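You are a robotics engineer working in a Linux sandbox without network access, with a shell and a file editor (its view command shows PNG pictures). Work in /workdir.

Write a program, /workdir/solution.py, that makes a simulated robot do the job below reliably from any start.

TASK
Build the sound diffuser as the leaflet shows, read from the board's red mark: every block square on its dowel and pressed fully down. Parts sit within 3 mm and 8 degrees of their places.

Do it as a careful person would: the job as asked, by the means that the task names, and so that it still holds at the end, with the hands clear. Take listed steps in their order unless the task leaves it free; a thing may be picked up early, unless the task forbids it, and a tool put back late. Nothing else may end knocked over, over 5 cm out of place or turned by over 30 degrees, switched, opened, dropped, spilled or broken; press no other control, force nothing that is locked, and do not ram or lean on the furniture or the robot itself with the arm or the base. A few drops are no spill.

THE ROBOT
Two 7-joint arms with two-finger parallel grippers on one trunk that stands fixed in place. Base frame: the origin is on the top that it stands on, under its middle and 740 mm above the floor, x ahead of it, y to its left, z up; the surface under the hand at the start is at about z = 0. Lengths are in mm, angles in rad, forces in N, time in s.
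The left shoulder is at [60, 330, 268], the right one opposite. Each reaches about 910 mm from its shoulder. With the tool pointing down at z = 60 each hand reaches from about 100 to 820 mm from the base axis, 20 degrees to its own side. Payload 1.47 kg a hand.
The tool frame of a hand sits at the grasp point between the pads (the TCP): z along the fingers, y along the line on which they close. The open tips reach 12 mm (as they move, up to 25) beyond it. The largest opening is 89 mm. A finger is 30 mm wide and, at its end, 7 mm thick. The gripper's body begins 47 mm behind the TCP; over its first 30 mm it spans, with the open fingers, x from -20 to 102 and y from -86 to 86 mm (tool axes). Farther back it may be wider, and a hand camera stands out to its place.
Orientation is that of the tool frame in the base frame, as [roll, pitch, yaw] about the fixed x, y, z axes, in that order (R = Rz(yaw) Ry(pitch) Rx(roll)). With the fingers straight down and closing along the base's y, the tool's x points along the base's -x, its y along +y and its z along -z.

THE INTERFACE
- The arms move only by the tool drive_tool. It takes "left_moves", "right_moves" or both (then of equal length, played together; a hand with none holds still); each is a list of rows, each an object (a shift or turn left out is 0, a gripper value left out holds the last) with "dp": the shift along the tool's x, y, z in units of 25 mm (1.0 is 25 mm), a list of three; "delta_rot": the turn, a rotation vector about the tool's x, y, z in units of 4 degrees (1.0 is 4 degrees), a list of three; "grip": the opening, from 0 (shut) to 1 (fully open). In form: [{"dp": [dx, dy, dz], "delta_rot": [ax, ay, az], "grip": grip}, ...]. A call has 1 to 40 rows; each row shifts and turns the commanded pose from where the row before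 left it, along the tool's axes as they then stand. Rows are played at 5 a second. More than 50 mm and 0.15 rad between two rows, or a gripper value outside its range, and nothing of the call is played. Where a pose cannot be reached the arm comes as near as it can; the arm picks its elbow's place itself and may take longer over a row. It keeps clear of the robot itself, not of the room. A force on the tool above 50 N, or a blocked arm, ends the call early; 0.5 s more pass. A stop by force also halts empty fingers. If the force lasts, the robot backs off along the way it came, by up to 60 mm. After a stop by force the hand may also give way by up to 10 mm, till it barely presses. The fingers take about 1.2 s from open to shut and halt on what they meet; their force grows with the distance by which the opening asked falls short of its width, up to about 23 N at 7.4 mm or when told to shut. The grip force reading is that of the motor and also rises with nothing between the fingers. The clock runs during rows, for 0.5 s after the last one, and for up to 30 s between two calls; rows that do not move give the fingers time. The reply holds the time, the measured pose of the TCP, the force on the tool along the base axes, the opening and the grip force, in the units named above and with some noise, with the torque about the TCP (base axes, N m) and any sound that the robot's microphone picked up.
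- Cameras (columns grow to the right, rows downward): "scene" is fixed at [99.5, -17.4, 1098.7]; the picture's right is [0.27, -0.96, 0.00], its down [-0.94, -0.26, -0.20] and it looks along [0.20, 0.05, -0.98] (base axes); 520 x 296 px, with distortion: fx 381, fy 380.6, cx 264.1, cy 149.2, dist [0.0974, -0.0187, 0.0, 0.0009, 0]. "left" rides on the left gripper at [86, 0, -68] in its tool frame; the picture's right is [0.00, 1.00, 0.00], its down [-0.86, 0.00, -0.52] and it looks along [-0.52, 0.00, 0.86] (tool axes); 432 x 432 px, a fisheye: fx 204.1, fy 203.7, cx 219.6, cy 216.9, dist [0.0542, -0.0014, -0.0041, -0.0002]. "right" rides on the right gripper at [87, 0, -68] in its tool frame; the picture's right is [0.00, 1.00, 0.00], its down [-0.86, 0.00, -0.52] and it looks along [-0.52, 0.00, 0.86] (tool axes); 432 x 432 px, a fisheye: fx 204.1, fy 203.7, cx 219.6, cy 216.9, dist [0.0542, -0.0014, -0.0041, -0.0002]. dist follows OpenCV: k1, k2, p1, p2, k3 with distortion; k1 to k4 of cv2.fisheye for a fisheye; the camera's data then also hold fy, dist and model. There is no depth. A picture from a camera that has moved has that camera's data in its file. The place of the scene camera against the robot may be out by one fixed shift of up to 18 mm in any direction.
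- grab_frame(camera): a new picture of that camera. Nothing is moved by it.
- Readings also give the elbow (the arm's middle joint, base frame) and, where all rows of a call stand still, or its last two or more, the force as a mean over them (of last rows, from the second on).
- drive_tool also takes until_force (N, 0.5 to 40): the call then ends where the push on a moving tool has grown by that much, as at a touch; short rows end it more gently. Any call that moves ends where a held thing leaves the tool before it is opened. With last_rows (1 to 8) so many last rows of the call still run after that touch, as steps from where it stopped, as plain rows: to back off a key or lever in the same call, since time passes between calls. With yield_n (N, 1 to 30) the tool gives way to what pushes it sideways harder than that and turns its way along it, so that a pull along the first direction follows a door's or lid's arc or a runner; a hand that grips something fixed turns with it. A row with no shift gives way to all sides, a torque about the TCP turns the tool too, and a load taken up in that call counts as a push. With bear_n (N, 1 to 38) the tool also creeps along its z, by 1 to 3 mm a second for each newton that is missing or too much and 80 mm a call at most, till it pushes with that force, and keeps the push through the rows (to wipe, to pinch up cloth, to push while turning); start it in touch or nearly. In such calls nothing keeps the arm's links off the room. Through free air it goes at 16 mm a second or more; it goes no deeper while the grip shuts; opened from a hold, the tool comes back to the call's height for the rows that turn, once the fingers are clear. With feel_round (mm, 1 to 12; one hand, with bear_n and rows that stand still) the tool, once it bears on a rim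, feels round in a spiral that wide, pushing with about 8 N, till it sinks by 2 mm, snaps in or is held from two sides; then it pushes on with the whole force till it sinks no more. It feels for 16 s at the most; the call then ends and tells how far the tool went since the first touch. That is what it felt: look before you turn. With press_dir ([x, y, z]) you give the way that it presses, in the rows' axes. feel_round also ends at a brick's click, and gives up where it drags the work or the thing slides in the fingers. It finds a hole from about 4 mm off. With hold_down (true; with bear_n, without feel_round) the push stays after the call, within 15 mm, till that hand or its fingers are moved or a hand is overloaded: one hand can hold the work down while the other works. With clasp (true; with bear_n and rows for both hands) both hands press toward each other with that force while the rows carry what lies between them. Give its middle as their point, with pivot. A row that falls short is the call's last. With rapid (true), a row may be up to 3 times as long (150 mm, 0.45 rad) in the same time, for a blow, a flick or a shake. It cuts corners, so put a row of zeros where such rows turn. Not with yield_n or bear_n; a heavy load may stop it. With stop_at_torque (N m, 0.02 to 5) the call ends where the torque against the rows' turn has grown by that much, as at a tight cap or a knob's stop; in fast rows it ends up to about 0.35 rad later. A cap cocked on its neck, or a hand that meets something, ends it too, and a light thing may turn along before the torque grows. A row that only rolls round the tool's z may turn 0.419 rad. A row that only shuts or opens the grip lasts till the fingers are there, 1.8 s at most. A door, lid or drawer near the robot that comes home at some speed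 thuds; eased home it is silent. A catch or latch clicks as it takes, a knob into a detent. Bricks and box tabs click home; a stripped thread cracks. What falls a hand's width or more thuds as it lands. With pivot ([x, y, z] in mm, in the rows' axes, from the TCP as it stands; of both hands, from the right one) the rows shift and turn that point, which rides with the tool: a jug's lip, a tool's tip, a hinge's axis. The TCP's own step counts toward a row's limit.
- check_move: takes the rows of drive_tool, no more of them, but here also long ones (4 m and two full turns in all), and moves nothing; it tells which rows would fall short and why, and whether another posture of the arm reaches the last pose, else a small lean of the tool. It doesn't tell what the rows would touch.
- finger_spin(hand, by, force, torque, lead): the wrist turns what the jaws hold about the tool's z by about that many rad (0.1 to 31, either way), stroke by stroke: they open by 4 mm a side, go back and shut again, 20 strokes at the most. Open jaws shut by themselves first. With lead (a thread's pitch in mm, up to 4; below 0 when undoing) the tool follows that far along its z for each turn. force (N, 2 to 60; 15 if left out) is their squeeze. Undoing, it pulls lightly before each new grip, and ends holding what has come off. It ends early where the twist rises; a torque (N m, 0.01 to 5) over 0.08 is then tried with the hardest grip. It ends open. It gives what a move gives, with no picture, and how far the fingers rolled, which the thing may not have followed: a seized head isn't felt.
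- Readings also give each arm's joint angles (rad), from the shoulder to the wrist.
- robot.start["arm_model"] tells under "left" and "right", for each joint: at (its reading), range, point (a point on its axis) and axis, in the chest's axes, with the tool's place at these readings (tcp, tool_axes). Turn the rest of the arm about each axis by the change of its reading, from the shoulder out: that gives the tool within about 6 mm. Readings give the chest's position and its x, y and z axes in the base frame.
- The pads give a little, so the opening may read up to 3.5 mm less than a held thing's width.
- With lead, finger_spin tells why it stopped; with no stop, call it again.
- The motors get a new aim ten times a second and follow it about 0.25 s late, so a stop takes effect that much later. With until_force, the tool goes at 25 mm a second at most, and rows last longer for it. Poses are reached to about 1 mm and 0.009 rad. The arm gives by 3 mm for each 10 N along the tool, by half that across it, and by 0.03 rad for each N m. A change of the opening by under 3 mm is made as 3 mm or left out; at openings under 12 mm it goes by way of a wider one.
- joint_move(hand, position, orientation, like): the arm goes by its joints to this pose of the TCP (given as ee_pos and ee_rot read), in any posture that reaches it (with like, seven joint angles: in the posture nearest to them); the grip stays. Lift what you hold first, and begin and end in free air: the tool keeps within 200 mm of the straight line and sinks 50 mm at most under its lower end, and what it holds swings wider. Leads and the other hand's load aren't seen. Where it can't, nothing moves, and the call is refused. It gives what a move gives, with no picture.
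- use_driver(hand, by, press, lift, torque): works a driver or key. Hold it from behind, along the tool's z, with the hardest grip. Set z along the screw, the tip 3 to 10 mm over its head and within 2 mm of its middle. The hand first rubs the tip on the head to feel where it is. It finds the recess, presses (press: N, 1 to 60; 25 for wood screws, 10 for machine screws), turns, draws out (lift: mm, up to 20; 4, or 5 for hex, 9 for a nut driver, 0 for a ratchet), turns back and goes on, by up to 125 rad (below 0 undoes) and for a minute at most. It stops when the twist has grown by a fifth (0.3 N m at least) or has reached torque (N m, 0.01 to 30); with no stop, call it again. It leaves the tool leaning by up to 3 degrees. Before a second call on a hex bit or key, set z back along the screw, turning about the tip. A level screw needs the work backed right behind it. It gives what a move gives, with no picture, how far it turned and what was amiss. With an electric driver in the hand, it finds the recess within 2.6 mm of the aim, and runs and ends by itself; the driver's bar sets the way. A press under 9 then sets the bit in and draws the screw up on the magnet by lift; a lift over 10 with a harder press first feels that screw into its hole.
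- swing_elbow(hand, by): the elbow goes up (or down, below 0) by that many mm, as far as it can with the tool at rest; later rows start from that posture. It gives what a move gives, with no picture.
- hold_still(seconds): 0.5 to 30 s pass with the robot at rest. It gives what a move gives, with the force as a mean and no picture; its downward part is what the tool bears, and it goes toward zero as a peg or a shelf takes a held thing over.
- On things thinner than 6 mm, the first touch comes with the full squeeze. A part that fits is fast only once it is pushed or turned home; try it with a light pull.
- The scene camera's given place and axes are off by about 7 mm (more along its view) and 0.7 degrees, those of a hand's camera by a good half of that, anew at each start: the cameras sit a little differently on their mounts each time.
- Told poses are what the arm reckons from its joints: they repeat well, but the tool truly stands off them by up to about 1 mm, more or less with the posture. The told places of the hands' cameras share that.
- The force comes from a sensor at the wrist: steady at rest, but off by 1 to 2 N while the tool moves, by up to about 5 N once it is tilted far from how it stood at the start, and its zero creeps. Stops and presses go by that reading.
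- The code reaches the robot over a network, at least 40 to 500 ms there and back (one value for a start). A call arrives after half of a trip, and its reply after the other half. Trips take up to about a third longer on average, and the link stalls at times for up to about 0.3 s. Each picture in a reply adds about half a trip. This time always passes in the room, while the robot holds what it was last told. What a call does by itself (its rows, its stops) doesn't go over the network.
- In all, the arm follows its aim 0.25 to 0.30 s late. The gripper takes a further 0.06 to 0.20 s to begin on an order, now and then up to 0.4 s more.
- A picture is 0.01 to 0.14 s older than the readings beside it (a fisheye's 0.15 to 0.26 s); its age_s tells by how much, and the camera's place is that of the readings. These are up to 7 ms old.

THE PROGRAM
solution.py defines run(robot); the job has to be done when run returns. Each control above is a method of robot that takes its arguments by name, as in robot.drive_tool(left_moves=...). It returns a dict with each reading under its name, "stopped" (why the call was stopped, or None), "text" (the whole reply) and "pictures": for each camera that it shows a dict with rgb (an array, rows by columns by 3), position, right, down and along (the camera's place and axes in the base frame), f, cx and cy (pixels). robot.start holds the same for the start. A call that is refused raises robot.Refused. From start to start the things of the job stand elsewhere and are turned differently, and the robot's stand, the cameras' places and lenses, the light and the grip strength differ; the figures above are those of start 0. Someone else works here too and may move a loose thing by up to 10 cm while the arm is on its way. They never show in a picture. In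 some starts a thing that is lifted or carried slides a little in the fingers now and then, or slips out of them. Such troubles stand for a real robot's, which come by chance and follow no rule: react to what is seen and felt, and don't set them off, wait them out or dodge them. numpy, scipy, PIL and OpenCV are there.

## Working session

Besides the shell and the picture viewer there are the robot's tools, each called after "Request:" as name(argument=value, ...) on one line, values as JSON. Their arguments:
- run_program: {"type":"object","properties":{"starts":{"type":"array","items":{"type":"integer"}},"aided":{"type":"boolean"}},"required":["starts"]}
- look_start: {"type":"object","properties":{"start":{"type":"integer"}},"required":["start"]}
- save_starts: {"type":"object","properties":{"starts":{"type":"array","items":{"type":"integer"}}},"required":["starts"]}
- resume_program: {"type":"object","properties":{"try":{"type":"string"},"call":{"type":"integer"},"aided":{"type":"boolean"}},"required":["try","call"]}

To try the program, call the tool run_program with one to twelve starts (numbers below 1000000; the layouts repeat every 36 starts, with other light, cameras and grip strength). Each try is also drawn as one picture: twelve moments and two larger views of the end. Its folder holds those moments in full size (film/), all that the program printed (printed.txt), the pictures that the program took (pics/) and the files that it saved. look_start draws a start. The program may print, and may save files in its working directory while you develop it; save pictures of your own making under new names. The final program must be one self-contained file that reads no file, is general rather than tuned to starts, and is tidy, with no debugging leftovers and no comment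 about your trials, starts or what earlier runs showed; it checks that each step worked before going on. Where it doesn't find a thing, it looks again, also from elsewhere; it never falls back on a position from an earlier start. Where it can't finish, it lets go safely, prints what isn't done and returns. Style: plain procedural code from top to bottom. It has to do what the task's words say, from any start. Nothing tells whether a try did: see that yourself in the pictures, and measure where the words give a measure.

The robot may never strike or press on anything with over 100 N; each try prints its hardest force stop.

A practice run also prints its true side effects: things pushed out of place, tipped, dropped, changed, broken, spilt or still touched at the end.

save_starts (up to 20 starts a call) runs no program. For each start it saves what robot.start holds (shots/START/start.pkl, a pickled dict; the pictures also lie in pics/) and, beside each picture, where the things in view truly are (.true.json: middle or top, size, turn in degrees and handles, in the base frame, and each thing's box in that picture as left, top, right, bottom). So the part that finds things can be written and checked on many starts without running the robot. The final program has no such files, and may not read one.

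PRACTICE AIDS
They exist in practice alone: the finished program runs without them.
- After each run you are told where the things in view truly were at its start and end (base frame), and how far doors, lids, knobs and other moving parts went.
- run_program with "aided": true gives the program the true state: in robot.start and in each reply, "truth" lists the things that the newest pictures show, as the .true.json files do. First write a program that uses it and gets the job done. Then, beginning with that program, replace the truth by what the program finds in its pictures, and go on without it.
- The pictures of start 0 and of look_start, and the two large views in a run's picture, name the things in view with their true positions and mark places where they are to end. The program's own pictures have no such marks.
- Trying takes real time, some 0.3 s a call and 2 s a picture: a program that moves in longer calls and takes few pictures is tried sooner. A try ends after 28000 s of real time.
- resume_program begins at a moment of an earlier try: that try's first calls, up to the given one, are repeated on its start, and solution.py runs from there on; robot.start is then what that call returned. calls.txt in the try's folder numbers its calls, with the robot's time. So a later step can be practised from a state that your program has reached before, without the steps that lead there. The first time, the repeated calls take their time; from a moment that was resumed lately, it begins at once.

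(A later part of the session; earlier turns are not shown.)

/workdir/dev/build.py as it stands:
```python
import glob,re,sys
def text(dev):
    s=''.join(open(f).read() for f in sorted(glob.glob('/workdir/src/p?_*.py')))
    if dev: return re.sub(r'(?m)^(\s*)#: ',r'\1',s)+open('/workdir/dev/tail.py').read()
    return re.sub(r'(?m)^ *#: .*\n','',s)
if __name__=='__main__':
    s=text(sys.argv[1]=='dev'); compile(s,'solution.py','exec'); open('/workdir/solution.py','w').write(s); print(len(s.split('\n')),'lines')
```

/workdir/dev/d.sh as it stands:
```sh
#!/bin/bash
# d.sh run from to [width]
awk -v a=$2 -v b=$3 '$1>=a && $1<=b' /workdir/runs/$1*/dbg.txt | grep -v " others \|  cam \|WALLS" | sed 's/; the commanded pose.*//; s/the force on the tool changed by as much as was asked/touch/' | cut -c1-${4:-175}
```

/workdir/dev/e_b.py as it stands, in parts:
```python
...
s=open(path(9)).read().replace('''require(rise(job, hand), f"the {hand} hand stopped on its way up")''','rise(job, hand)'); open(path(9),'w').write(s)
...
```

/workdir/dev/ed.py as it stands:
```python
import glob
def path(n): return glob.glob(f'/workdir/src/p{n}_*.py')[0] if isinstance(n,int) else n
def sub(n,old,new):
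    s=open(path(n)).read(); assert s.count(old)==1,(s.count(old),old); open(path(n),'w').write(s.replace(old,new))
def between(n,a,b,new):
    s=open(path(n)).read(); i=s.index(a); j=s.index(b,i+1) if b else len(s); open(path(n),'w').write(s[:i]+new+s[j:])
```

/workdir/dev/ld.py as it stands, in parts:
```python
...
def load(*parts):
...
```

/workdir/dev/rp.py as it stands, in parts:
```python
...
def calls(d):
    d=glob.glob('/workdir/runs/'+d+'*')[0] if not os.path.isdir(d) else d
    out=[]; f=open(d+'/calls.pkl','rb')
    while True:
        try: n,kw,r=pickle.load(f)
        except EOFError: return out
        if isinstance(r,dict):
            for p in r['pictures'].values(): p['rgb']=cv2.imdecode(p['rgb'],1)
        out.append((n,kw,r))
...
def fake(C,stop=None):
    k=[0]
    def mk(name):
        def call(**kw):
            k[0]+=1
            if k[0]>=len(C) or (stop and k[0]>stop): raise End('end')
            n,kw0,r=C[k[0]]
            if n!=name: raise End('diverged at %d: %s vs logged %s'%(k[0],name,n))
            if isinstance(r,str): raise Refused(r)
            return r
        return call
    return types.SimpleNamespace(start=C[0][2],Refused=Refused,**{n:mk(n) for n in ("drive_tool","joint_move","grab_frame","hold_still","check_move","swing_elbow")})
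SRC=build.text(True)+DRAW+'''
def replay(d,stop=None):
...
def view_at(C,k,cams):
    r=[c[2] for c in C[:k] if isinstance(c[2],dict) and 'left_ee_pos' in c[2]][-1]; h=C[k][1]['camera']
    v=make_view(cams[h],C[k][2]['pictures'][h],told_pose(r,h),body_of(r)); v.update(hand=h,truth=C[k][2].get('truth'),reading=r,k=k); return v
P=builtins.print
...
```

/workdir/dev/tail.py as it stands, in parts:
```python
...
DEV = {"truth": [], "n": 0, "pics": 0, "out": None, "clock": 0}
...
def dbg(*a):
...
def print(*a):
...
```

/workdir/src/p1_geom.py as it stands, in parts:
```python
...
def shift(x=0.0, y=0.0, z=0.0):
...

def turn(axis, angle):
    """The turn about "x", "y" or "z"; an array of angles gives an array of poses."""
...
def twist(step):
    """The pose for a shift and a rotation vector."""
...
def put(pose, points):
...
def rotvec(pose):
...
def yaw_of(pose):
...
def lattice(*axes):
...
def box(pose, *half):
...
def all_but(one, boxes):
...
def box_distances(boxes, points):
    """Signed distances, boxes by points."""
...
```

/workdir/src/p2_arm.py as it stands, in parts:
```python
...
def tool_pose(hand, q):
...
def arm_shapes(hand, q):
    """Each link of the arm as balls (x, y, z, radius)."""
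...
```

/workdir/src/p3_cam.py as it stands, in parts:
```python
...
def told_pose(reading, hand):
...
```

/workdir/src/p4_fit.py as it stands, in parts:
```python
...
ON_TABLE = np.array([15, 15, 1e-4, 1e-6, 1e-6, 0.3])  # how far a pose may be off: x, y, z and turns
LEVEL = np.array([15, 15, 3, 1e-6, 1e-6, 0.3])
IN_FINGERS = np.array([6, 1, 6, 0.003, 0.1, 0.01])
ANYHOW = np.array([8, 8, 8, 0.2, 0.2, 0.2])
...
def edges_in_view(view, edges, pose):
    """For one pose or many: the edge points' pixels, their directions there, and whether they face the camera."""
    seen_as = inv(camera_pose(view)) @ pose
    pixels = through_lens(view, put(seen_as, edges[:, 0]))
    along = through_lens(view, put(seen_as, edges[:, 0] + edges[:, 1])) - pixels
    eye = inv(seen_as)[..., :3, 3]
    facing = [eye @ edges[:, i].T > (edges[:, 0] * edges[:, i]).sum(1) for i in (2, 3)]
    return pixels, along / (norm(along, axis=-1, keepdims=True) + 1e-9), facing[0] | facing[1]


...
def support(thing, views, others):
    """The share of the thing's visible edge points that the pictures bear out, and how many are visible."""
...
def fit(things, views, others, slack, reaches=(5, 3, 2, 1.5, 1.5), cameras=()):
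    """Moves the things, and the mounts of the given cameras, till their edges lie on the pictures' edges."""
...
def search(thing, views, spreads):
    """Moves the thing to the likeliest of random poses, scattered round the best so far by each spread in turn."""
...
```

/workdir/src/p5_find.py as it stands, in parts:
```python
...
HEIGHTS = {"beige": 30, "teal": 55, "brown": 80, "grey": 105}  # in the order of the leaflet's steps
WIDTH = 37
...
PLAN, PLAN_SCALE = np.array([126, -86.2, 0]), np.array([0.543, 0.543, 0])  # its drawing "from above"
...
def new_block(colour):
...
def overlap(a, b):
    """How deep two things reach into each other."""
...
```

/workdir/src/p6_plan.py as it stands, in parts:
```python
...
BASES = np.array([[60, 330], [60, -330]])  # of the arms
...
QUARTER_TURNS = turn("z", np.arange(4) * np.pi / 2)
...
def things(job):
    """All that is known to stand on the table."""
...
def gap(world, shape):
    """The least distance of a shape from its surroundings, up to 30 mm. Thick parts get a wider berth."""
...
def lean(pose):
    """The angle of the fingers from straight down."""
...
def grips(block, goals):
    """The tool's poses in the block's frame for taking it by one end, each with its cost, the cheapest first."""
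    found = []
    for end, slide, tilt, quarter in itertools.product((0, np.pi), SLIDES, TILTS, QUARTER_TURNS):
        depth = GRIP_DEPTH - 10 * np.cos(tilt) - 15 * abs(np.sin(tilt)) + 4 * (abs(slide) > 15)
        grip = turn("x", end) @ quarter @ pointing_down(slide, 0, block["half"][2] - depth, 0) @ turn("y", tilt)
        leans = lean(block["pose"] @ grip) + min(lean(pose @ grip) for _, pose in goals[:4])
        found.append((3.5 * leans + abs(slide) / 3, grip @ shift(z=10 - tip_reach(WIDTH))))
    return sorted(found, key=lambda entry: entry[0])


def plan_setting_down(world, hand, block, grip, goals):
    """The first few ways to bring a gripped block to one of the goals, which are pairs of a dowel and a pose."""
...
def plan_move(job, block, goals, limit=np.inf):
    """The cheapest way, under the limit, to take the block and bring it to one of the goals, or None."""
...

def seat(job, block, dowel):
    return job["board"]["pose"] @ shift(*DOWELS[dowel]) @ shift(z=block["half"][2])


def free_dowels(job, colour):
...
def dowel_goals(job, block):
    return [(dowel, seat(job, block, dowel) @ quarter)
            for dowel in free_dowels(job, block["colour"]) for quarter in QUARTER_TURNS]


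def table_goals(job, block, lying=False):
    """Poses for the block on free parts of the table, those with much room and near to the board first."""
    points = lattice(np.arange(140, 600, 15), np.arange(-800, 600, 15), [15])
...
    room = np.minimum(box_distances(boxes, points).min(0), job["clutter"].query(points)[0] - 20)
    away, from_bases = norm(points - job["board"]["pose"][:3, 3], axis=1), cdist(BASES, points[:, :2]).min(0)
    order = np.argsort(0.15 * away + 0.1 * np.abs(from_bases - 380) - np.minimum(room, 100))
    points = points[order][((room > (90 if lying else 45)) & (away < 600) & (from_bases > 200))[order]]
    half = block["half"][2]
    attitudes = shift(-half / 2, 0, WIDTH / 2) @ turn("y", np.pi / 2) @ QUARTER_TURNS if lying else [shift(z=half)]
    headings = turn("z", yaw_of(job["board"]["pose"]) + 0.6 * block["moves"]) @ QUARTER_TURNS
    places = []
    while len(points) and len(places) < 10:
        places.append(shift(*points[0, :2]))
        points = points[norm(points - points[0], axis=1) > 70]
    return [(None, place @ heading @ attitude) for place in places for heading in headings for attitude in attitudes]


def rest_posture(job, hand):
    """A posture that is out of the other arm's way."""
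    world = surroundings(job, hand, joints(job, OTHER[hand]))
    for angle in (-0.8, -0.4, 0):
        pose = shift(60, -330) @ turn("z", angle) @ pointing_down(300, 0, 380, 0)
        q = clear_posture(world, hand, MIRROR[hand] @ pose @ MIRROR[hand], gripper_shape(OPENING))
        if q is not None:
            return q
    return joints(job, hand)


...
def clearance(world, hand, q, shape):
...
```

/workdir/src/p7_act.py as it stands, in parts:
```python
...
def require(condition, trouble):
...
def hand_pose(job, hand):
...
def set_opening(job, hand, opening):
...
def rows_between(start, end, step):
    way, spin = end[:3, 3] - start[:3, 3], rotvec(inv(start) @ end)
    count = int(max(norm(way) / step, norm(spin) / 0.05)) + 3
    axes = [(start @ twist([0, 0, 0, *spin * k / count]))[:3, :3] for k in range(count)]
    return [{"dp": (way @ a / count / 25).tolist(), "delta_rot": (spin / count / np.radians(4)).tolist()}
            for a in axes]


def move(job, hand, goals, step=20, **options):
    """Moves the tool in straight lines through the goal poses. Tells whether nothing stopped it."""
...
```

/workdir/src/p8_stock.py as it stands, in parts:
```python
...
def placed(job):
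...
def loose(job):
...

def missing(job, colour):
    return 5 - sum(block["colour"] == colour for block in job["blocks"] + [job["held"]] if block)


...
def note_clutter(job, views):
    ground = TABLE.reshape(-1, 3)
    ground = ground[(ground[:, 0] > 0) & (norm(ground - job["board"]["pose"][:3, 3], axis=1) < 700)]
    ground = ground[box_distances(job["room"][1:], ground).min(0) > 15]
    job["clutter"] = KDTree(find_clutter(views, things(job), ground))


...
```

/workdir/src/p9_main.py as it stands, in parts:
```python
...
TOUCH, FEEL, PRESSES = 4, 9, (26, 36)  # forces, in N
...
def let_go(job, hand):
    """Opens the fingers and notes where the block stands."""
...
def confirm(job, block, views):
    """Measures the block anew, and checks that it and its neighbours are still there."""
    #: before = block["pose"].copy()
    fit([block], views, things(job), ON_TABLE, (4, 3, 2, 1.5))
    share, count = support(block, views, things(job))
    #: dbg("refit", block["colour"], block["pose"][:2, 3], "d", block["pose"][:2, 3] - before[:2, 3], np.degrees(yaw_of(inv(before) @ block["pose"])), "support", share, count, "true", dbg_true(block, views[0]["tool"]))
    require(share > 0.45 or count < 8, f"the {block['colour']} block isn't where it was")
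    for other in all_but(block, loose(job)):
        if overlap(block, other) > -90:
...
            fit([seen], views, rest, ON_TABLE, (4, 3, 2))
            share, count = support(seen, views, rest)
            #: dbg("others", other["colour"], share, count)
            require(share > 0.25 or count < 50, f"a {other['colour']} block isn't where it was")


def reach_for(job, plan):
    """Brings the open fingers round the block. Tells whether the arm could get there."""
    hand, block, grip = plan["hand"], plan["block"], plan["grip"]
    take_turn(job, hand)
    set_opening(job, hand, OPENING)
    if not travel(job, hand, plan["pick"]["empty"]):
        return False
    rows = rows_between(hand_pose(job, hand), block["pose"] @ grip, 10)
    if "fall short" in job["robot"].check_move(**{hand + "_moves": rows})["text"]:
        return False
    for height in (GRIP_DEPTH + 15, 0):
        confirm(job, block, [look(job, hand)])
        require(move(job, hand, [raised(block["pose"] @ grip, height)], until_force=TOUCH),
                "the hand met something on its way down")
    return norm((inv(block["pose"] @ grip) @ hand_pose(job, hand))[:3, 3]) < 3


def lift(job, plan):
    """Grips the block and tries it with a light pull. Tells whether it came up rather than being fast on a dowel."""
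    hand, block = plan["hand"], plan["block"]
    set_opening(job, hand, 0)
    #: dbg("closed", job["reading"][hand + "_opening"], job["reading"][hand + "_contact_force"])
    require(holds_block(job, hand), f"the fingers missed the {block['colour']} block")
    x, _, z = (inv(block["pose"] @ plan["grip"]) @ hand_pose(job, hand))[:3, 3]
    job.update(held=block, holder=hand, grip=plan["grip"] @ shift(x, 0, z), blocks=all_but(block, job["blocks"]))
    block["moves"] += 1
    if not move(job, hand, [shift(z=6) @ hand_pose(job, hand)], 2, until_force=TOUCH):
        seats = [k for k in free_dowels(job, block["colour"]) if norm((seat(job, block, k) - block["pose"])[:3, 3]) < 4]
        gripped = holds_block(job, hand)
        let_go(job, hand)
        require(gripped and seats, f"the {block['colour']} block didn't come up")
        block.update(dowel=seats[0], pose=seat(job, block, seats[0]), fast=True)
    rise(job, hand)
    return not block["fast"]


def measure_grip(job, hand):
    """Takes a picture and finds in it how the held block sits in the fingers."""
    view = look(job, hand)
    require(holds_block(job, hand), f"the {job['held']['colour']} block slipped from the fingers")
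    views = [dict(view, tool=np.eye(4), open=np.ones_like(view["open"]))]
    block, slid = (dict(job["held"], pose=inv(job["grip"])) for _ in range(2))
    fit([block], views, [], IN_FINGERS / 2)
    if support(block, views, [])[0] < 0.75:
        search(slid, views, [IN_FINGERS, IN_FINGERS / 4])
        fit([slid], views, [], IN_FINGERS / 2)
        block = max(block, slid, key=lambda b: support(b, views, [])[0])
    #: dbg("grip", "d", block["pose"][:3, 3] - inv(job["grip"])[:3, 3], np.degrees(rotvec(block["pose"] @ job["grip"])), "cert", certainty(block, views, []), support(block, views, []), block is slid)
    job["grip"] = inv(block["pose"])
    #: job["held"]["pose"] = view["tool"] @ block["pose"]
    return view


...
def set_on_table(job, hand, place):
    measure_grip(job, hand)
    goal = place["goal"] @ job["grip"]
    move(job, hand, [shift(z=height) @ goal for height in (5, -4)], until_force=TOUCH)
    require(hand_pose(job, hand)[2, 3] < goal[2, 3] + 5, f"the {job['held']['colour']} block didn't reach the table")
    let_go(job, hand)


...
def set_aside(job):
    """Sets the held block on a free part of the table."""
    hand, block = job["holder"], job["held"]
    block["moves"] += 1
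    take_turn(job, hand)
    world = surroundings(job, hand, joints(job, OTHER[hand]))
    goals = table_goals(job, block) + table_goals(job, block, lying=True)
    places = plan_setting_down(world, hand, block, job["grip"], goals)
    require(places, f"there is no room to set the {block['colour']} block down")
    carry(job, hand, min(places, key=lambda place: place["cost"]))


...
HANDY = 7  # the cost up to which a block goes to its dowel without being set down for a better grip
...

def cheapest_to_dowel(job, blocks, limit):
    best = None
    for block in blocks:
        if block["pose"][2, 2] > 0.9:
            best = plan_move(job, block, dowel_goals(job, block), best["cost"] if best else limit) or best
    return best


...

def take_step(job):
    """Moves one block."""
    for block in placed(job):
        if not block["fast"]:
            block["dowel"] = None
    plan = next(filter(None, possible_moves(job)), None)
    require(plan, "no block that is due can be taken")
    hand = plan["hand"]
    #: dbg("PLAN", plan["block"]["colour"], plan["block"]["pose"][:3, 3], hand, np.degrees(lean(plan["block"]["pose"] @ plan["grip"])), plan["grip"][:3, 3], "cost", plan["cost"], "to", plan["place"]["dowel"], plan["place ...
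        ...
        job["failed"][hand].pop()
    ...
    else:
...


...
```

View /workdir/v/a.png

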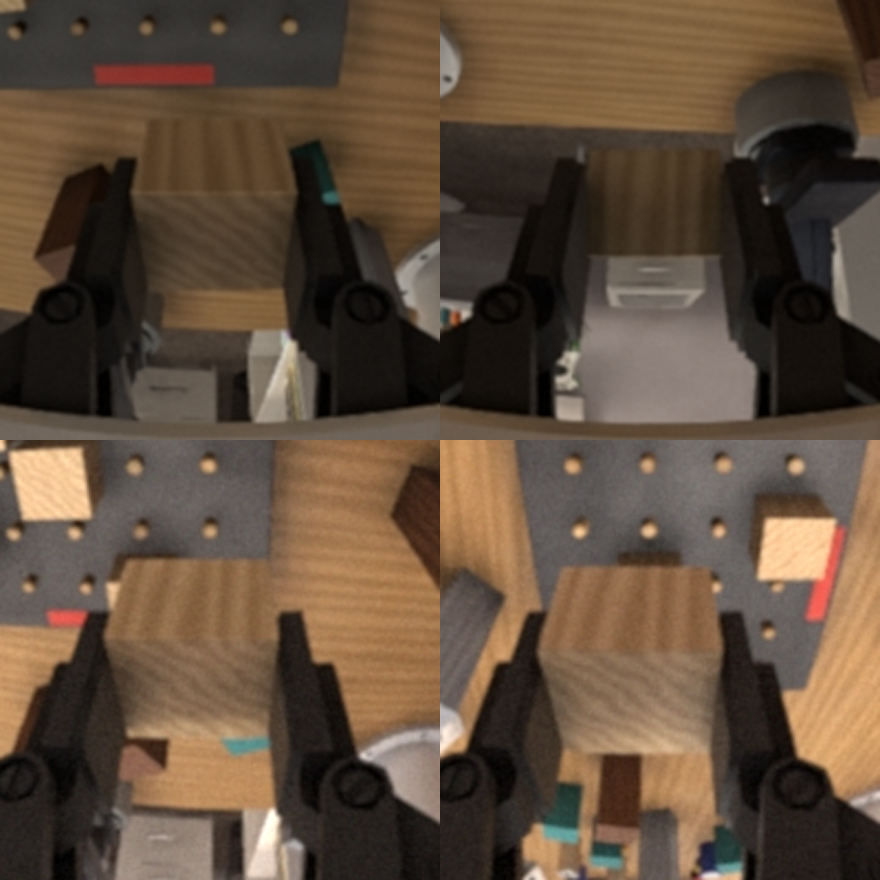

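```bash
cd /workdir/runs; python3 - <<'E'
import glob,re,numpy as np
for d in sorted(glob.glob('01[3-9]_*')+glob.glob('020_*')):
    try: L=open(d+'/dbg.txt').read().split('\n')
    except: continue
    col=None
    for l in L:
        if ' PLAN ' in l: col=l.split()[4]
        m=re.search(r' grip d \[(.*?)\] \[(.*?)\]',l)
        if m:
            a=np.array(m.group(1).split(),float); b=np.array(m.group(2).split(),float)
            if np.abs(a).max()>2.2 or np.abs(b).max()>2.5: print(d,col,l[:120])
E
```

```text
018_start37 beige 65 p17 112s grip d [0.82 0.38 3.37] [-0.00 1.27 0.06] cert 0.17 (0.94 54) False
018_start37 beige 195 p46 369s grip d [-0.28 0.35 1.45] [-0.00 -3.78 0.06] cert 0.38 (0.91 54) False
018_start37 teal 250 p57 485s grip d [-0.28 0.27 5.60] [-0.10 -0.14 -0.53] cert 0.52 (0.97 64) True
018_start37 teal 302 p67 584s grip d [-0.09 0.09 3.58] [0.01 0.18 0.00] cert 0.44 (0.95 64) False
018_start40 teal 187 p40 357s grip d [0.23 0.40 3.83] [0.07 0.57 0.61] cert 0.45 (0.92 64) True
018_start40 teal 213 p45 406s grip d [-4.16 0.54 20.26] [-0.07 -11.88 0.23] cert 0.44 (0.86 64) True
018_start55 beige 220 p54 354s grip d [-0.11 -0.04 5.56] [0.03 -1.33 0.26] cert 0.30 (0.89 54) True
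018_start57 beige 169 p37 329s grip d [-2.07 0.59 0.49] [-0.18 -6.62 0.29] cert 0.19 (0.72 32) True
018_start59 brown 493 p104 792s grip d [0.43 0.71 4.97] [-0.09 0.17 0.27] cert 0.35 (0.84 76) True
018_start59 grey 724 p151 1163s grip d [0.13 0.53 7.05] [0.12 6.74 -0.00] cert 0.59 (0.95 86) True
020_start55 teal 493 p106 869s grip d [0.84 0.50 2.76] [0.00 0.44 0.04] cert 0.35 (0.80 64) False
020_start55 brown 547 p116 962s grip d [-0.81 0.52 3.29] [0.01 -0.58 0.04] cert 0.49 (0.93 76) False
020_start55 brown 627 p131 1103s grip d [1.07 0.47 2.81] [0.01 0.85 0.00] cert 0.50 (0.97 76) False
020_start63 beige 363 p90 754s grip d [3.55 -0.49 3.57] [0.12 14.35 -0.27] cert 0.14 (0.76 54) True
020_start63 beige 382 p93 798s grip d [-13.80 2.02 -9.39] [0.00 3.23 0.64] cert 0.10 (0.52 54) True
020_start63 teal 533 p130 1099s grip d [0.12 0.89 4.62] [0.00 0.15 0.05] cert 0.59 (1.00 64) False
020_start63 brown 647 p151 1338s grip d [0.05 0.03 2.58] [0.01 -0.07 0.01] cert 0.58 (0.95 76) False
```

```bash
cd /workdir/dev; cat > q14.py <<'E'
from rp import *
import copy
exec(SRC)
S=[]; orig=measure_grip
def measure_grip(job,hand):
    g0=job['grip'].copy(); v=orig(job,hand); c=job['held']['colour']
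    keep={k:v[k] for k in ('rgb','directions',c)}; keep={k:x.astype(np.float16) for k,x in keep.items()}
    keep.update(camera=dict(v['camera']),lens={k:x for k,x in v['lens'].items() if k!='rgb'})
    S.append((DEV['n'],c,keep,g0,job['grip'].copy())); return v
NR=[]; orig2=plan_route
def plan_route(*a):
    r=orig2(*a)
    if not r: NR.append((DEV['n'],copy.deepcopy(a)))
    return r
for d in sys.argv[1:]:
    S.clear(); NR.clear(); replay(d); pickle.dump(S,open('/tmp/grips_%s.pkl'%d,'wb')); pickle.dump(NR,open('/tmp/nr_%s.pkl'%d,'wb')); P(d,len(S),len(NR))
E
(timeout 570 python3 q14.py 020_start63 020_start38 020_start47 > /tmp/o1.txt 2>&1 & timeout 570 python3 q14.py 020_start41 020_start48 020_start55 > /tmp/o2.txt 2>&1; wait; cat /tmp/o1.txt /tmp/o2.txt | grep "^020\|Error\|diverg")
```

```text
020_start63 44 5
020_start38 40 0
020_start47 41 0
020_start41 41 0
020_start48 41 0
020_start55 42 0
```

```bash
cd /workdir/dev; cat > q15.py <<'E'
from rp import *
exec(SRC)
rng=np.random.default_rng(1)
def old(b,views):
    block,slid=dict(b),dict(b)
    fit([block], views, [], IN_FINGERS / 2)
    if support(block, views, [])[0] < 0.75:
        search(slid, views, [IN_FINGERS, IN_FINGERS / 4])
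        fit([slid], views, [], IN_FINGERS / 2)
        block = max(block, slid, key=lambda b: support(b, views, [])[0])
    return block
def new(b,views,zs=(0,3,6,10,15,20),rs=(0,.1,-.1,.22,-.22),pen=0.004):
    found=[]
    for z,r in itertools.product(zs,rs):
        block=dict(b,pose=shift(z=z+12)@turn('y',r)@shift(z=-12)@b['pose'])
        fit([block],views,[],IN_FINGERS/2)
        found.append((support(block,views,[])[0]-pen*norm((block['pose']-b['pose'])[:3,3]),block))
        if found[0][0]>0.8: break
    return max(found,key=lambda e:e[0])[1]
res={}
for f in sorted(glob.glob('/tmp/grips_020*.pkl'))[int(sys.argv[1])::2]:
  S=pickle.load(open(f,'rb'))
  for n,c,v,g0,g1 in S:
    if norm((inv(g0)-inv(g1))[:3,3])>2.5: continue
    v={k:(x.astype(np.float32) if isinstance(x,np.ndarray) else x) for k,x in v.items()}; v.update(tool=np.eye(4),open=np.ones((432,432),np.float32))
    for rep in range(3 if c=='beige' else 1):
      true=inv(g1); z=rng.choice([0,rng.uniform(2,9),rng.uniform(2,9)]); r=rng.choice([0,rng.uniform(-.25,.25)])
      nom=inv(shift(z=z+12)@turn('y',r)@shift(z=-12))@inv(g0)
      b=dict(new_block(c),pose=nom)
      for name,fn in (('old',old),('new',new)):
        t=time.time(); o=fn(b,[v]); bot=[[0,0,-b['half'][2]]]
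        e=(put(o['pose'],bot)-put(true,bot))[0]
        res.setdefault((c,name),[]).append((abs(e[0]),abs(e[2]),time.time()-t))
for k,a in sorted(res.items()):
    a=np.array(a); P(k,len(a),'med',np.median(a,0),'x>1.5',(a[:,0]>1.5).sum(),'x>4',(a[:,0]>4).sum(),'z>3',(a[:,1]>3).sum())
E
(timeout 570 python3 q15.py 0 > /tmp/o1.txt 2>&1 & timeout 570 python3 q15.py 1 > /tmp/o2.txt 2>&1; wait; cat /tmp/o1.txt /tmp/o2.txt)
```

```text
('beige', 'new') 90 med [0.08 0.1  0.07] x>1.5 0 x>4 0 z>3 0
('beige', 'old') 90 med [0.14 0.14 0.04] x>1.5 5 x>4 3 z>3 4
('brown', 'new') 28 med [0.05 0.06 0.08] x>1.5 0 x>4 0 z>3 0
('brown', 'old') 28 med [0.03 0.03 0.05] x>1.5 0 x>4 0 z>3 0
('grey', 'new') 30 med [0.05 0.07 0.08] x>1.5 0 x>4 0 z>3 0
('grey', 'old') 30 med [0.04 0.06 0.05] x>1.5 0 x>4 0 z>3 0
('teal', 'new') 32 med [0.06 0.08 0.07] x>1.5 0 x>4 0 z>3 0
('teal', 'old') 32 med [0.03 0.03 0.04] x>1.5 0 x>4 0 z>3 0
('beige', 'new') 99 med [0.06 0.08 0.07] x>1.5 3 x>4 2 z>3 0
('beige', 'old') 99 med [0.07 0.08 0.04] x>1.5 7 x>4 2 z>3 4
('brown', 'new') 29 med [0.09 0.16 0.08] x>1.5 1 x>4 0 z>3 0
('brown', 'old') 29 med [0.05 0.06 0.  ] x>1.5 1 x>4 0 z>3 0
('grey', 'new') 31 med [0.11 0.1  0.08] x>1.5 1 x>4 1 z>3 0
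('grey', 'old') 31 med [0.07 0.12 0.05] x>1.5 0 x>4 0 z>3 0
('teal', 'new') 29 med [0.1  0.12 0.07] x>1.5 0 x>4 0 z>3 0
('teal', 'old') 29 med [0.05 0.03 0.04] x>1.5 0 x>4 0 z>3 0
```

```bash
cd /workdir/dev; python3 - <<'E'
s=open('q15.py').read()
s=s.replace("        if found[0][0]>0.8: break\n","")
s=s.replace("(('old',old),('new',new))","(('new',new),)").replace("        res.setdefault","        if abs(e[0])>1.2: P(f[-12:],n,c,z,r,e,support(o,[v],[]),support(dict(b,pose=true),[v],[]),np.degrees(rotvec(inv(g1)@g0)))\n        res.setdefault")
open('q15.py','w').write(s)
E
(timeout 570 python3 q15.py 0 > /tmp/o1.txt 2>&1 & timeout 570 python3 q15.py 1 > /tmp/o2.txt 2>&1; wait; cat /tmp/o1.txt /tmp/o2.txt | sed 's/np.float64//g; s/\(\.[0-9][0-9]\)[0-9]*/\1/g')
```

```text
('beige', 'new') 90 med [0.08 0.11 0.07] x>1.5 0 x>4 0 z>3 0
('brown', 'new') 28 med [0.06 0.05 0.08] x>1.5 0 x>4 0 z>3 0
('grey', 'new') 30 med [0.04 0.08 0.08] x>1.5 0 x>4 0 z>3 0
('teal', 'new') 32 med [0.08 0.09 0.07] x>1.5 0 x>4 0 z>3 0
_start41.pkl 215 beige 6.43 0.0 [4.38 0.03 1.22] ((0.96), 54) ((0.90), 32) [ 0.    0.35 -0.  ]
_start41.pkl 215 beige 5.01 0.06 [-1.29 -0.06 -1.36] ((0.93), 32) ((0.90), 32) [ 0.    0.35 -0.  ]
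_start41.pkl 215 beige 4.39 -0.15 [4.35 0.   1.39] ((0.94), 54) ((0.90), 32) [ 0.    0.35 -0.  ]
_start41.pkl 476 brown 5.33 0.0 [1.61 0.02 0.41] ((0.92), 76) ((0.84), 76) [ 0.01  0.59 -0.01]
_start48.pkl 700 grey 5.72 0.0 [-6.3   0.28 -0.5 ] ((0.69), 86) ((0.73), 86) [ 0.25  1.18 -0.6 ]
_start48.pkl 728 grey 0.0 0.08 [-1.43 -0.02 -0.16] ((0.86), 86) ((0.82), 86) [-0.    0.34  0.07]
('beige', 'new') 99 med [0.08 0.14 0.07] x>1.5 2 x>4 2 z>3 0
('brown', 'new') 29 med [0.07 0.08 0.08] x>1.5 1 x>4 0 z>3 0
('grey', 'new') 31 med [0.11 0.11 0.08] x>1.5 1 x>4 1 z>3 0
('teal', 'new') 29 med [0.07 0.1  0.07] x>1.5 0 x>4 0 z>3 0
```

```bash
cd /workdir/dev; cat > q16.py <<'E'
from rp import *
exec(SRC)
for n,(w,h,a,b,sh) in pickle.load(open('/tmp/nr_020_start63.pkl','rb')):
    P(n,h,tool_pose(h,a)[:3,3],tool_pose(h,b)[:3,3])
    P('  ',np.array([clearance(w,h,q,sh) for q in np.linspace(a,b,14)]).round())
    t=time.time(); r=plan_route(w,h,a,b,sh); P('  ',len(r),time.time()-t)
    pts=w['clutter'].data; hi=pts[pts[:,2]>140]
    if n==183:
        from scipy.cluster.hierarchy import fclusterdata
        hi=hi[::7]; lab=fclusterdata(hi,25,'distance')
        for l in set(lab): P('   ',hi[lab==l].min(0),hi[lab==l].max(0),(lab==l).sum())
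E
python3 q16.py; grep -v "block" /workdir/shots/27/*scene*.true.json 2>/dev/null | head -0; ls /workdir/runs/020_start63/film | head -3
```

```text
145 right [ 336.68 -446.03  380.15] [294.66 253.68 170.87]
   [23. 20. 14.  9.  4.  1. -1. -1.  0.  3.  7. 12. 18. 11.]
   0 5.135030269622803
145 right [ 336.68 -446.03  380.15] [291.71 253.91 173.5 ]
   [23. 20. 14.  8.  4.  1. -1. -1.  1.  4.  9. 14. 20. 23.]
   0 4.678608655929565
183 right [ 441.67 -367.23  184.32] [294.24 -82.46 184.27]
   [ 9.  6.  4.  2.  1. -0. -1. -1. -1. -0.  1.  3.  4.  7.]
   0 1.674816370010376
    [  28. -256.  148.] [  28. -256.  164.] 2
    [328. 592. 148.] [400. 656. 212.] 141
    [512. 540. 148.] [648. 636. 276.] 850
    [260. 424. 156.] [260. 424. 156.] 1
185 right [ 441.67 -367.23  184.32] [ 353.51 -265.58  320.  ]
   [ 9.  6.  3.  1. -0. -1. -1. -1.  0.  2.  4.  6.  9. 12.]
   0 2.0638153553009033
185 right [ 441.67 -367.23  184.32] [233.51 -95.58 320.  ]
   [ 9.  6.  3.  1. -0. -1. -1. -1. -0.  1.  3.  6.  9. 12.]
   0 2.604022264480591
00_0s.png
01_48s.png
02_102s.png
```

```bash
cd /workdir/dev; cat > q16.py <<'E'
from rp import *
exec(SRC)
n,(w,h,a,b,sh)=pickle.load(open('/tmp/nr_020_start63.pkl','rb'))[2]
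q=(a+b)/2
for i,l in enumerate(arm_shapes(h,q)):
    d,k=w['clutter'].query(l[:,:3]); j=(d-1.2*l[:,3]).argmin(); P(i,gap(w,l),l[j],w['clutter'].data[k[j]])
pts=w['clutter'].data; m=pts[norm(pts[:,:2]-[60,-330],axis=1)<130]; P(len(m)); 
for z in range(4,280,24): 
    s=m[m[:,2]==z]; P(z,len(s),len(s) and np.percentile(norm(s[:,:2]-[60,-330],axis=1),[0,50,100]))
E
python3 q16.py
```

```text
0 -59.199999999999996 [  60. -330.   40.   46.] [  28. -256.   44.]
1 -1.2817465922109648 [  32.04 -260.41  268.     48.  ] [  28. -256.  212.]
2 -1.2817465922109648 [  32.04 -260.41  268.     48.  ] [  28. -256.  212.]
3 30 [   3.05 -352.88  458.35   45.  ] [  28. -256.  212.]
4 30 [ 208.5  -276.11  520.35   42.  ] [  28. -256.  212.]
5 30 [ 239.24 -264.38  497.6    40.  ] [  28. -256.  212.]
6 30 [ 317.34 -202.46  432.47   42.  ] [  28. -256.  212.]
23
4 0 0
28 0 0
52 1 [80.62 80.62 80.62]
76 1 [80.62 80.62 80.62]
100 1 [80.62 80.62 80.62]
124 1 [80.62 80.62 80.62]
148 1 [80.62 80.62 80.62]
172 1 [80.62 80.62 80.62]
196 1 [80.62 80.62 80.62]
220 0 0
244 0 0
268 0 0
```

```bash
cd /workdir/dev; cat > q17.py <<'E'
from rp import *
exec(SRC)
def light(d):
    f=open(d+'/calls.pkl','rb')
    while True:
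        try: yield pickle.load(f)
        except EOFError: return
rows=[]
for d in sorted(glob.glob('/workdir/runs/018_*')+glob.glob('/workdir/runs/020_*')):
    last=None
    for k,(n,kw,r) in enumerate(light(d)):
        if n=='check_move':
            h=list(kw)[0].split('_')[0]; p=told_pose(last,h)
            for row in kw[h+'_moves']: p=p@twist([*np.array(row['dp'])*25,*np.radians(4)*np.array(row['delta_rot'])])
            i=norm(BASES-p[:2,3],axis=1).argmin(); rad=np.append(p[:2,3]-BASES[i],0); dist=norm(rad)
            f=cdist(BASES,put(p,lattice([0],(-28.5,-18.5,18.5,28.5),[0]))[:,:2]).min()
            if f<114: rows.append((f,dist,np.degrees(lean(p)),*(rad/dist@p[:3,:3]),p[2,3],'fall short' in r['text'],d[-11:],k))
        if isinstance(r,dict) and 'left_ee_pos' in r: last=r
for r in sorted(rows): P('%.1f tcp %.1f lean %2.0f rad %.2f %.2f %.2f z %.0f %s %s %d'%r)
E
python3 q17.py
```

```text
102.4 tcp 114.4 lean 35 rad 0.70 -0.53 -0.49 z 38 True 018_start41 193
102.4 tcp 114.4 lean 35 rad 0.70 -0.53 -0.49 z 38 True 018_start41 165
102.4 tcp 114.4 lean 35 rad 0.70 -0.53 -0.49 z 38 True 018_start41 182
102.4 tcp 114.4 lean 35 rad 0.70 -0.53 -0.49 z 38 True 018_start41 171
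102.4 tcp 114.4 lean 35 rad 0.70 -0.53 -0.49 z 38 True 018_start41 201
102.4 tcp 117.0 lean 35 rad 0.65 0.60 -0.46 z 38 True 018_start63 182
102.4 tcp 117.0 lean 35 rad 0.65 0.60 -0.46 z 38 True 018_start63 150
102.4 tcp 117.0 lean 35 rad -0.65 -0.60 -0.46 z 38 True 018_start63 152
102.4 tcp 117.0 lean 35 rad -0.65 -0.60 -0.46 z 38 True 018_start63 180
102.9 tcp 118.1 lean 45 rad 0.56 -0.62 -0.56 z 38 True 018_start63 178
102.9 tcp 118.1 lean 45 rad -0.56 0.62 -0.56 z 38 True 018_start63 184
102.9 tcp 118.1 lean 45 rad -0.56 0.62 -0.56 z 38 True 018_start63 156
102.9 tcp 118.1 lean 45 rad 0.56 -0.62 -0.56 z 38 True 018_start63 154
103.1 tcp 104.6 lean 35 rad 0.81 -0.17 -0.57 z 63 False 018_start39 295
103.8 tcp 122.0 lean 25 rad -0.64 -0.71 -0.30 z 38 False 018_start57 157
104.1 tcp 118.6 lean 45 rad 0.57 0.60 -0.57 z 38 True 018_start63 158
104.2 tcp 116.0 lean 45 rad -0.60 0.52 -0.60 z 38 True 018_start41 179
104.2 tcp 116.0 lean 45 rad -0.60 0.52 -0.60 z 38 True 018_start41 190
104.2 tcp 116.0 lean 45 rad -0.60 0.52 -0.60 z 38 True 018_start41 204
104.2 tcp 116.0 lean 45 rad -0.60 0.52 -0.60 z 38 True 018_start41 168
104.7 tcp 119.7 lean 58 rad -0.42 0.61 -0.67 z 36 True 018_start63 175
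106.0 tcp 120.2 lean 58 rad -0.43 -0.59 -0.69 z 36 True 018_start63 161
106.0 tcp 120.2 lean 58 rad -0.43 -0.59 -0.69 z 36 True 018_start63 169
106.0 tcp 104.7 lean 35 rad 0.82 0.02 -0.57 z 63 False 018_start47 283
106.1 tcp 117.8 lean 58 rad -0.46 0.51 -0.73 z 36 True 018_start41 186
106.1 tcp 117.8 lean 58 rad -0.46 0.51 -0.73 z 36 True 018_start41 175
106.1 tcp 117.8 lean 58 rad -0.46 0.51 -0.73 z 36 True 018_start41 197
107.0 tcp 108.6 lean 35 rad 0.81 0.17 -0.57 z 63 False 018_start40 279
107.4 tcp 121.6 lean 35 rad 0.66 -0.58 -0.47 z 34 False 020_start63 281
108.1 tcp 122.0 lean 35 rad 0.67 0.58 -0.47 z 34 False 020_start63 290
109.7 tcp 121.1 lean 25 rad 0.79 -0.50 -0.37 z 34 False 020_start41 152
110.5 tcp 111.9 lean 25 rad 0.90 -0.16 -0.42 z 63 False 018_start59 328
111.1 tcp 112.0 lean 45 rad 0.70 -0.14 -0.70 z 63 False 018_start39 366
111.3 tcp 123.3 lean 35 rad -0.70 0.52 -0.49 z 34 False 020_start41 203
111.5 tcp 124.6 lean 25 rad 0.76 0.55 -0.35 z 34 False 020_start63 348
111.8 tcp 118.6 lean 35 rad 0.77 -0.35 -0.54 z 38 False 018_start36 248
112.6 tcp 123.2 lean 25 rad 0.80 -0.47 -0.37 z 63 False 018_start57 310
113.1 tcp 114.3 lean 25 rad 0.90 -0.15 -0.42 z 63 False 018_start39 333
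113.5 tcp 120.2 lean 45 rad 0.66 -0.35 -0.66 z 38 False 018_start36 304
```

```bash
cd /workdir/dev; grep "PLAN teal" ../runs/018_start55/dbg.txt | cut -c1-150; ./d.sh 020_start55 305 330 170 | grep -v "text: every"
```

```text
283 p65 468s PLAN teal [444.27 377.11 27.50] left 0.00 [-0.00 0.00 31.77] cost 0.13 to 2 [341.17 73.83 49.77]
309 p70 515s PLAN teal [302.38 467.70 27.50] left 0.00 [-0.00 0.00 31.77] cost 0.17 to 4 [322.70 156.57 49.30]
335 p75 560s PLAN teal [456.53 -256.34 27.50] right 0.00 [0.00 0.00 31.77] cost 0.44 to 9 [276.80 128.10 49.22]
362 p80 611s PLAN teal [224.43 432.40 27.50] left 0.00 [0.00 0.00 31.77] cost 3.06 to 15 [221.92 63.62 50.02]
407 p88 692s PLAN teal [163.72 381.06 27.50] left 25.00 [6.03 0.00 35.84] cost 3.49 to 17 [202.84 145.44 49.72]
305 p65 540s move left [222.30 62.50 172.50] err [-0.20 0.10 0.30] [0.65 -0.28 0.00] F (0.00 0.50 0.00) False
305 p65 540s PLAN teal [163.47 380.87 27.50] left 0.00 [22.00 0.00 27.77] cost 15.88 to None [275.00 -65.00 27.50]
307 p65 546s travel left [444.69 143.78 363.13] [1.04 -0.80 -0.34 2.75 1.25 -0.20 -0.66] dq 0.06 None
308 p65 549s travel left [185.19 384.34 170.87] [1.09 -1.12 -0.72 2.84 2.49 -1.35 -2.10] dq 0.02 None
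311 p66 550s refit teal [164.24 380.24] d [0.77 -0.63] 0.54 support 0.97 62 true [0.28 -0.20 0.50]
312 p66 554s move left [185.93 383.91 90.27] err [-0.63 0.29 0.73] [-0.01 0.17 -0.14] F (0.10 0.30 0.40) False
314 p67 556s refit teal [163.80 380.00] d [-0.44 -0.24] -0.51 support 1.00 52 true [-0.20 -0.04 0.50]
315 p67 558s move left [185.52 383.48 55.27] err [-0.42 0.52 -0.27] [0.23 -0.14 0.54] F (0.10 0.30 0.40) False
316 p67 560s closed 36.70 (0.10 0.20 0.60)
317 p67 562s move left [185.00 383.80 60.80] err [0.20 -0.40 -0.30] [-0.11 -0.02 -0.00] F (0.10 0.30 -0.20) False
318 p67 565s move left [185.20 383.40 204.92] err [0.70 -0.10 -0.42] [0.11 0.02 -0.11] F (0.20 0.20 -0.30) False
319 p67 566s travel left [219.29 383.42 207.18] [1.07 -1.06 -0.62 2.73 2.49 -1.34 -2.09] dq 0.01 None
320 p67 567s travel left [253.31 382.47 213.83] [1.07 -1.03 -0.60 2.71 2.41 -1.27 -2.05] dq 0.01 None
321 p67 568s travel left [320.06 375.10 237.72] [1.08 -0.96 -0.56 2.67 2.25 -1.11 -1.96] dq 0.01 None
322 p67 569s travel left [381.29 357.06 273.25] [1.08 -0.89 -0.52 2.63 2.08 -0.96 -1.87] dq 0.02 None
323 p67 570s travel left [432.88 325.75 315.86] [1.08 -0.82 -0.48 2.59 1.92 -0.81 -1.78] dq 0.02 None
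324 p67 571s travel left [471.53 280.57 359.91] [1.08 -0.75 -0.44 2.55 1.76 -0.65 -1.69] dq 0.02 None
325 p67 572s travel left [495.06 223.15 399.52] [1.08 -0.68 -0.40 2.51 1.60 -0.50 -1.60] dq 0.05 None
326 p67 574s travel left [494.99 87.52 445.79] [1.09 -0.54 -0.32 2.42 1.28 -0.19 -1.42] dq 0.05 None
327 p67 575s travel left [443.05 -39.06 431.75] [1.09 -0.40 -0.24 2.34 0.96 0.11 -1.24] dq 0.01 None
328 p67 576s   text: heard: thud | stopped (left hand): the held thing left the tool
328 p67 576s travel left [405.97 -85.64 403.42] [1.09 -0.33 -0.20 2.30 0.80 0.27 -1.15] dq 0.16 stopped (left hand): the held thing left the tool
328 p67 576s PRINT Setback: the left arm stopped on its way: stopped (left hand): the held thing left the tool
```

```bash
cd /workdir/dev; cat > e_c.py <<'E'
from ed import *
between(9,'''    block, slid = (dict(job["held"]''','''    job["grip"] = inv(block["pose"])''','''    found = []
    for slip, swing in itertools.product((0, 3, 6, 10, 15, 20), (0, 0.1, -0.1, 0.22, -0.22)):
        if not found or found[0][0] < 0.8:
            slide = shift(*[0, 0, 12] - slip * view["tool"][2, :3]) @ turn("y", swing) @ shift(z=-12)
            block = dict(job["held"], pose=slide @ inv(job["grip"]))
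            fit([block], views, [], IN_FINGERS)
            found.append((support(block, views, [])[0] - 0.004 * norm((job["grip"] @ block["pose"])[:3, 3]), block))
    block = max(found, key=lambda entry: entry[0])[1]
    #: dbg("grip", "d", block["pose"][:3, 3] - inv(job["grip"])[:3, 3], np.degrees(rotvec(block["pose"] @ job["grip"])), support(block, views, []), len(found))
''')
sub(4,'IN_FINGERS = np.array([6, 1, 6, 0.003, 0.1, 0.01])','IN_FINGERS = np.array([3, 0.5, 3, 0.0015, 0.05, 0.005])')
sub(9,'''    set_opening(job, hand, 0)
    #: dbg("closed"''','''    unloaded = job["reading"][hand + "_contact_force"][2]
    set_opening(job, hand, 0)
    #: dbg("closed"''')
sub(9,'''    if not move(job, hand, [shift(z=6) @ hand_pose(job, hand)], 2, until_force=TOUCH):
''','''    goal = shift(z=7) @ hand_pose(job, hand)
    move(job, hand, [goal], 2, until_force=TOUCH)
    #: dbg("PULL", (goal - hand_pose(job, hand))[2, 3], unloaded - job["reading"][hand + "_contact_force"][2])
    if (goal - hand_pose(job, hand))[2, 3] > 4 or unloaded - job["reading"][hand + "_contact_force"][2] > 2.5:
''')
sub(9,'''    require(hand_pose(job, hand)[2, 3] < goal[2, 3] + 5, f"the {job['held']['colour']} block didn't reach the table")
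    let_go(job, hand)
''','''    require(hand_pose(job, hand)[2, 3] < goal[2, 3] + 5, f"the {block['colour']} block didn't reach the table")
    let_go(job, hand)
    block["pose"] = place["goal"]
''')
sub(9,'''    goal = place["goal"] @ job["grip"]
''','''    block, goal = job["held"], place["goal"] @ job["grip"]
''')
sub(8,'''    ground = ground[box_distances(job["room"][1:], ground).min(0) > 15]
''','''    ground = ground[(box_distances(job["room"][1:], ground).min(0) > 5) & (cdist(BASES, ground[:, :2]).min(0) > 90)]
''')
sub(6,'''    return [(dowel, seat(job, block, dowel) @ quarter)
            for dowel in free_dowels(job, block["colour"]) for quarter in QUARTER_TURNS]
''','''    dowels = free_dowels(job, block["colour"]) if upright(block) else []
    return [(dowel, seat(job, block, dowel) @ quarter) for dowel in dowels for quarter in QUARTER_TURNS]
''')
sub(6,'''def seat(job''','''def upright(block):
    return block["pose"][2, 2] > 0.9


def seat(job''')
between(6,'def table_goals(','def rest_posture','''def table_goals(job, block, attitudes, least_room):
    """Poses for the block on free parts of the table, those with much room and near to the board first."""
    points = lattice(np.arange(140, 600, 15), np.arange(-800, 600, 15), [15])
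    boxes = job["room"][1:] + all_but(block, things(job))
    room = np.minimum(box_distances(boxes, points).min(0), job["clutter"].query(points)[0] - 20)
    away, from_bases = norm(points - job["board"]["pose"][:3, 3], axis=1), cdist(BASES, points[:, :2]).min(0)
    order = np.argsort(0.15 * away + 0.1 * np.abs(from_bases - 380) - np.minimum(room, 100))
    points = points[order][((room > least_room) & (away < 600) & (from_bases > 200))[order]]
    headings = turn("z", yaw_of(job["board"]["pose"]) + 0.6 * block["moves"]) @ QUARTER_TURNS
    places = []
    while len(points) and len(places) < 10:
        places.append(shift(*points[0, :2]))
        points = points[norm(points - points[0], axis=1) > 70]
    return [(None, place @ heading @ attitude) for place in places for heading in headings for attitude in attitudes]


def standing_goals(job, block):
    return table_goals(job, block, [shift(z=block["half"][2])], 45)


def lying_goals(job, block):
    return table_goals(job, block, shift(-block["half"][2] / 2, 0, WIDTH / 2) @ turn("y", np.pi / 2) @ QUARTER_TURNS, 90)


''')
sub(9,'table_goals(job, block) + table_goals(job, block, lying=True)','standing_goals(job, block) + lying_goals(job, block)')
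between(9,'def cheapest_to_dowel(','def take_step','''def cheapest(job, blocks, goals_for, limit=np.inf):
    best = None
    for block in blocks:
        best = plan_move(job, block, goals_for(job, block), best["cost"] if best else limit) or best
    return best


def possible_moves(job):
    """What may be done next, in the order of preference; None stands for a move that can't be made.

    Blocks that are loose on the board come first. One that is hard to take, or has fallen, is set upright
    on the table before it goes to its dowel, and one that is hemmed in has its neighbours moved away.
    """
    colour = next(colour for colour in HEIGHTS if free_dowels(job, colour))
    over_board = box(job["board"]["pose"], 105, 90, 300)
    blocks = [b for b in loose(job) if overlap(b, over_board) > 0] or [b for b in loose(job) if b["colour"] == colour]
    due = [b for b in blocks if b["colour"] == colour]
    yield cheapest(job, due, dowel_goals, HANDY)
    yield cheapest(job, [b for b in due if b["moves"]], dowel_goals)
    aside = cheapest(job, blocks, standing_goals)
    cost = aside["cost"] if aside else np.inf
    for block in blocks if cost > HANDY else []:
        if cheapest(dict(job, blocks=placed(job) + [block]), [block], standing_goals, cost - 2):
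            yield cheapest(job, neighbours(job, block), standing_goals, cost - 2)
    yield aside
    yield cheapest(job, due, dowel_goals)
    yield cheapest(job, [b for b in blocks if not upright(b)], lying_goals)
    yield cheapest(job, [other for b in blocks for other in neighbours(job, b)], standing_goals)


''')
sub(8,'''def missing(job''','''def neighbours(job, block):
    return [other for other in all_but(block, loose(job)) if overlap(block, other) > -75]


def missing(job''')
between(9,'''    for other in all_but(block, loose(job)):''','def reach_for','''    for other in neighbours(job, block):
        seen, rest = dict(other), all_but(other, things(job))
        fit([seen], views, rest, ON_TABLE, (4, 3, 2))
        share, count = support(seen, views, rest)
        #: dbg("others", other["colour"], share, count)
        require(share > 0.25 or count < 50, f"a {other['colour']} block isn't where it was")


''')
E
python3 e_c.py && python3 build.py dev && (timeout 560 python3 off.py 018_start41 018_start63 018_start38 018_start36 018_start39 > /tmp/o1.txt 2>&1 & timeout 560 python3 off.py 018_start48 018_start59 020_start55 018_start47 > /tmp/o2.txt 2>&1; wait; cat /tmp/o1.txt /tmp/o2.txt); cat ../runs/020_*/dbg.txt | grep " others " | awk '$7>=50 {print $6}' | sort -n | head -12 | tr '\n' ' '
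```

```text
1545 lines
018_start41 20 [0.28 0.33 0.36 0.36] 4s
   beige [ 123. -255.] right 25 [28.  0.] 14.6 None [ 185. -680.] 1s
018_start63 20 [0.3  0.31 0.32 0.33] 4s
   beige [ 162. -328.] right 35 [26.  0.] 14.4 None [170. 130.] 1s
018_start38 20 [0.32 0.32 0.35 0.37] 4s
   beige [ 197. -247.] right 12 [ 0. -3.] 4.3 18 [ 368. -216.] 1s
   brown [161. 232.] left 25 [-6. -0.] 4.3 16 [ 292. -216.] 1s
018_start36 20 [0.29 0.32 0.36 0.37] 5s
STUCK [('beige', array([167.57, 302.48])), ('teal', array([314.91, 379.56]))] 2s
  guess beige [570.12 249.4   14.83] 0.2437958774098166
018_start39 20 [0.25 0.31 0.33 0.39] 10s
   teal [ 79. 235.] left 25 [ -0. -18.] 9.0 None [335. 190.] 1s
  guess beige [227.26 250.84  14.09] 0.27363373834955657
018_start48 20 [0.27 0.29 0.37 0.4 ] 9s
   grey [292. 244.] right 0 [0. 0.] 0.2 None [ 425. -260.] 3s
018_start59 20 [0.27 0.3  0.31 0.35] 5s
   teal [ 163. -305.] right 25 [6. 0.] 5.5 17 [ 329. -115.] 1s
  guess beige [448.83  35.01  15.45] 0.3502361463849453
  guess grey [ 366.39 -113.56   52.98] 0.4861214989285813
020_start55 20 [0.31 0.32 0.33 0.33] 15s
   beige [516. 362.] left 0 [-6.  0.] 5.3 18 [194. 108.] 0s
   teal [163. 381.] left 0 [22.  0.] 15.9 None [275. -65.] 2s
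018_start47 20 [0.28 0.31 0.31 0.31] 4s
   teal [ 86. 417.] left 25 [24.  0.] 9.7 None [350. 265.] 1s
0.48 0.50 0.62 0.64 0.66 0.68 0.70 0.71 0.72 0.73 0.73 0.73 
```

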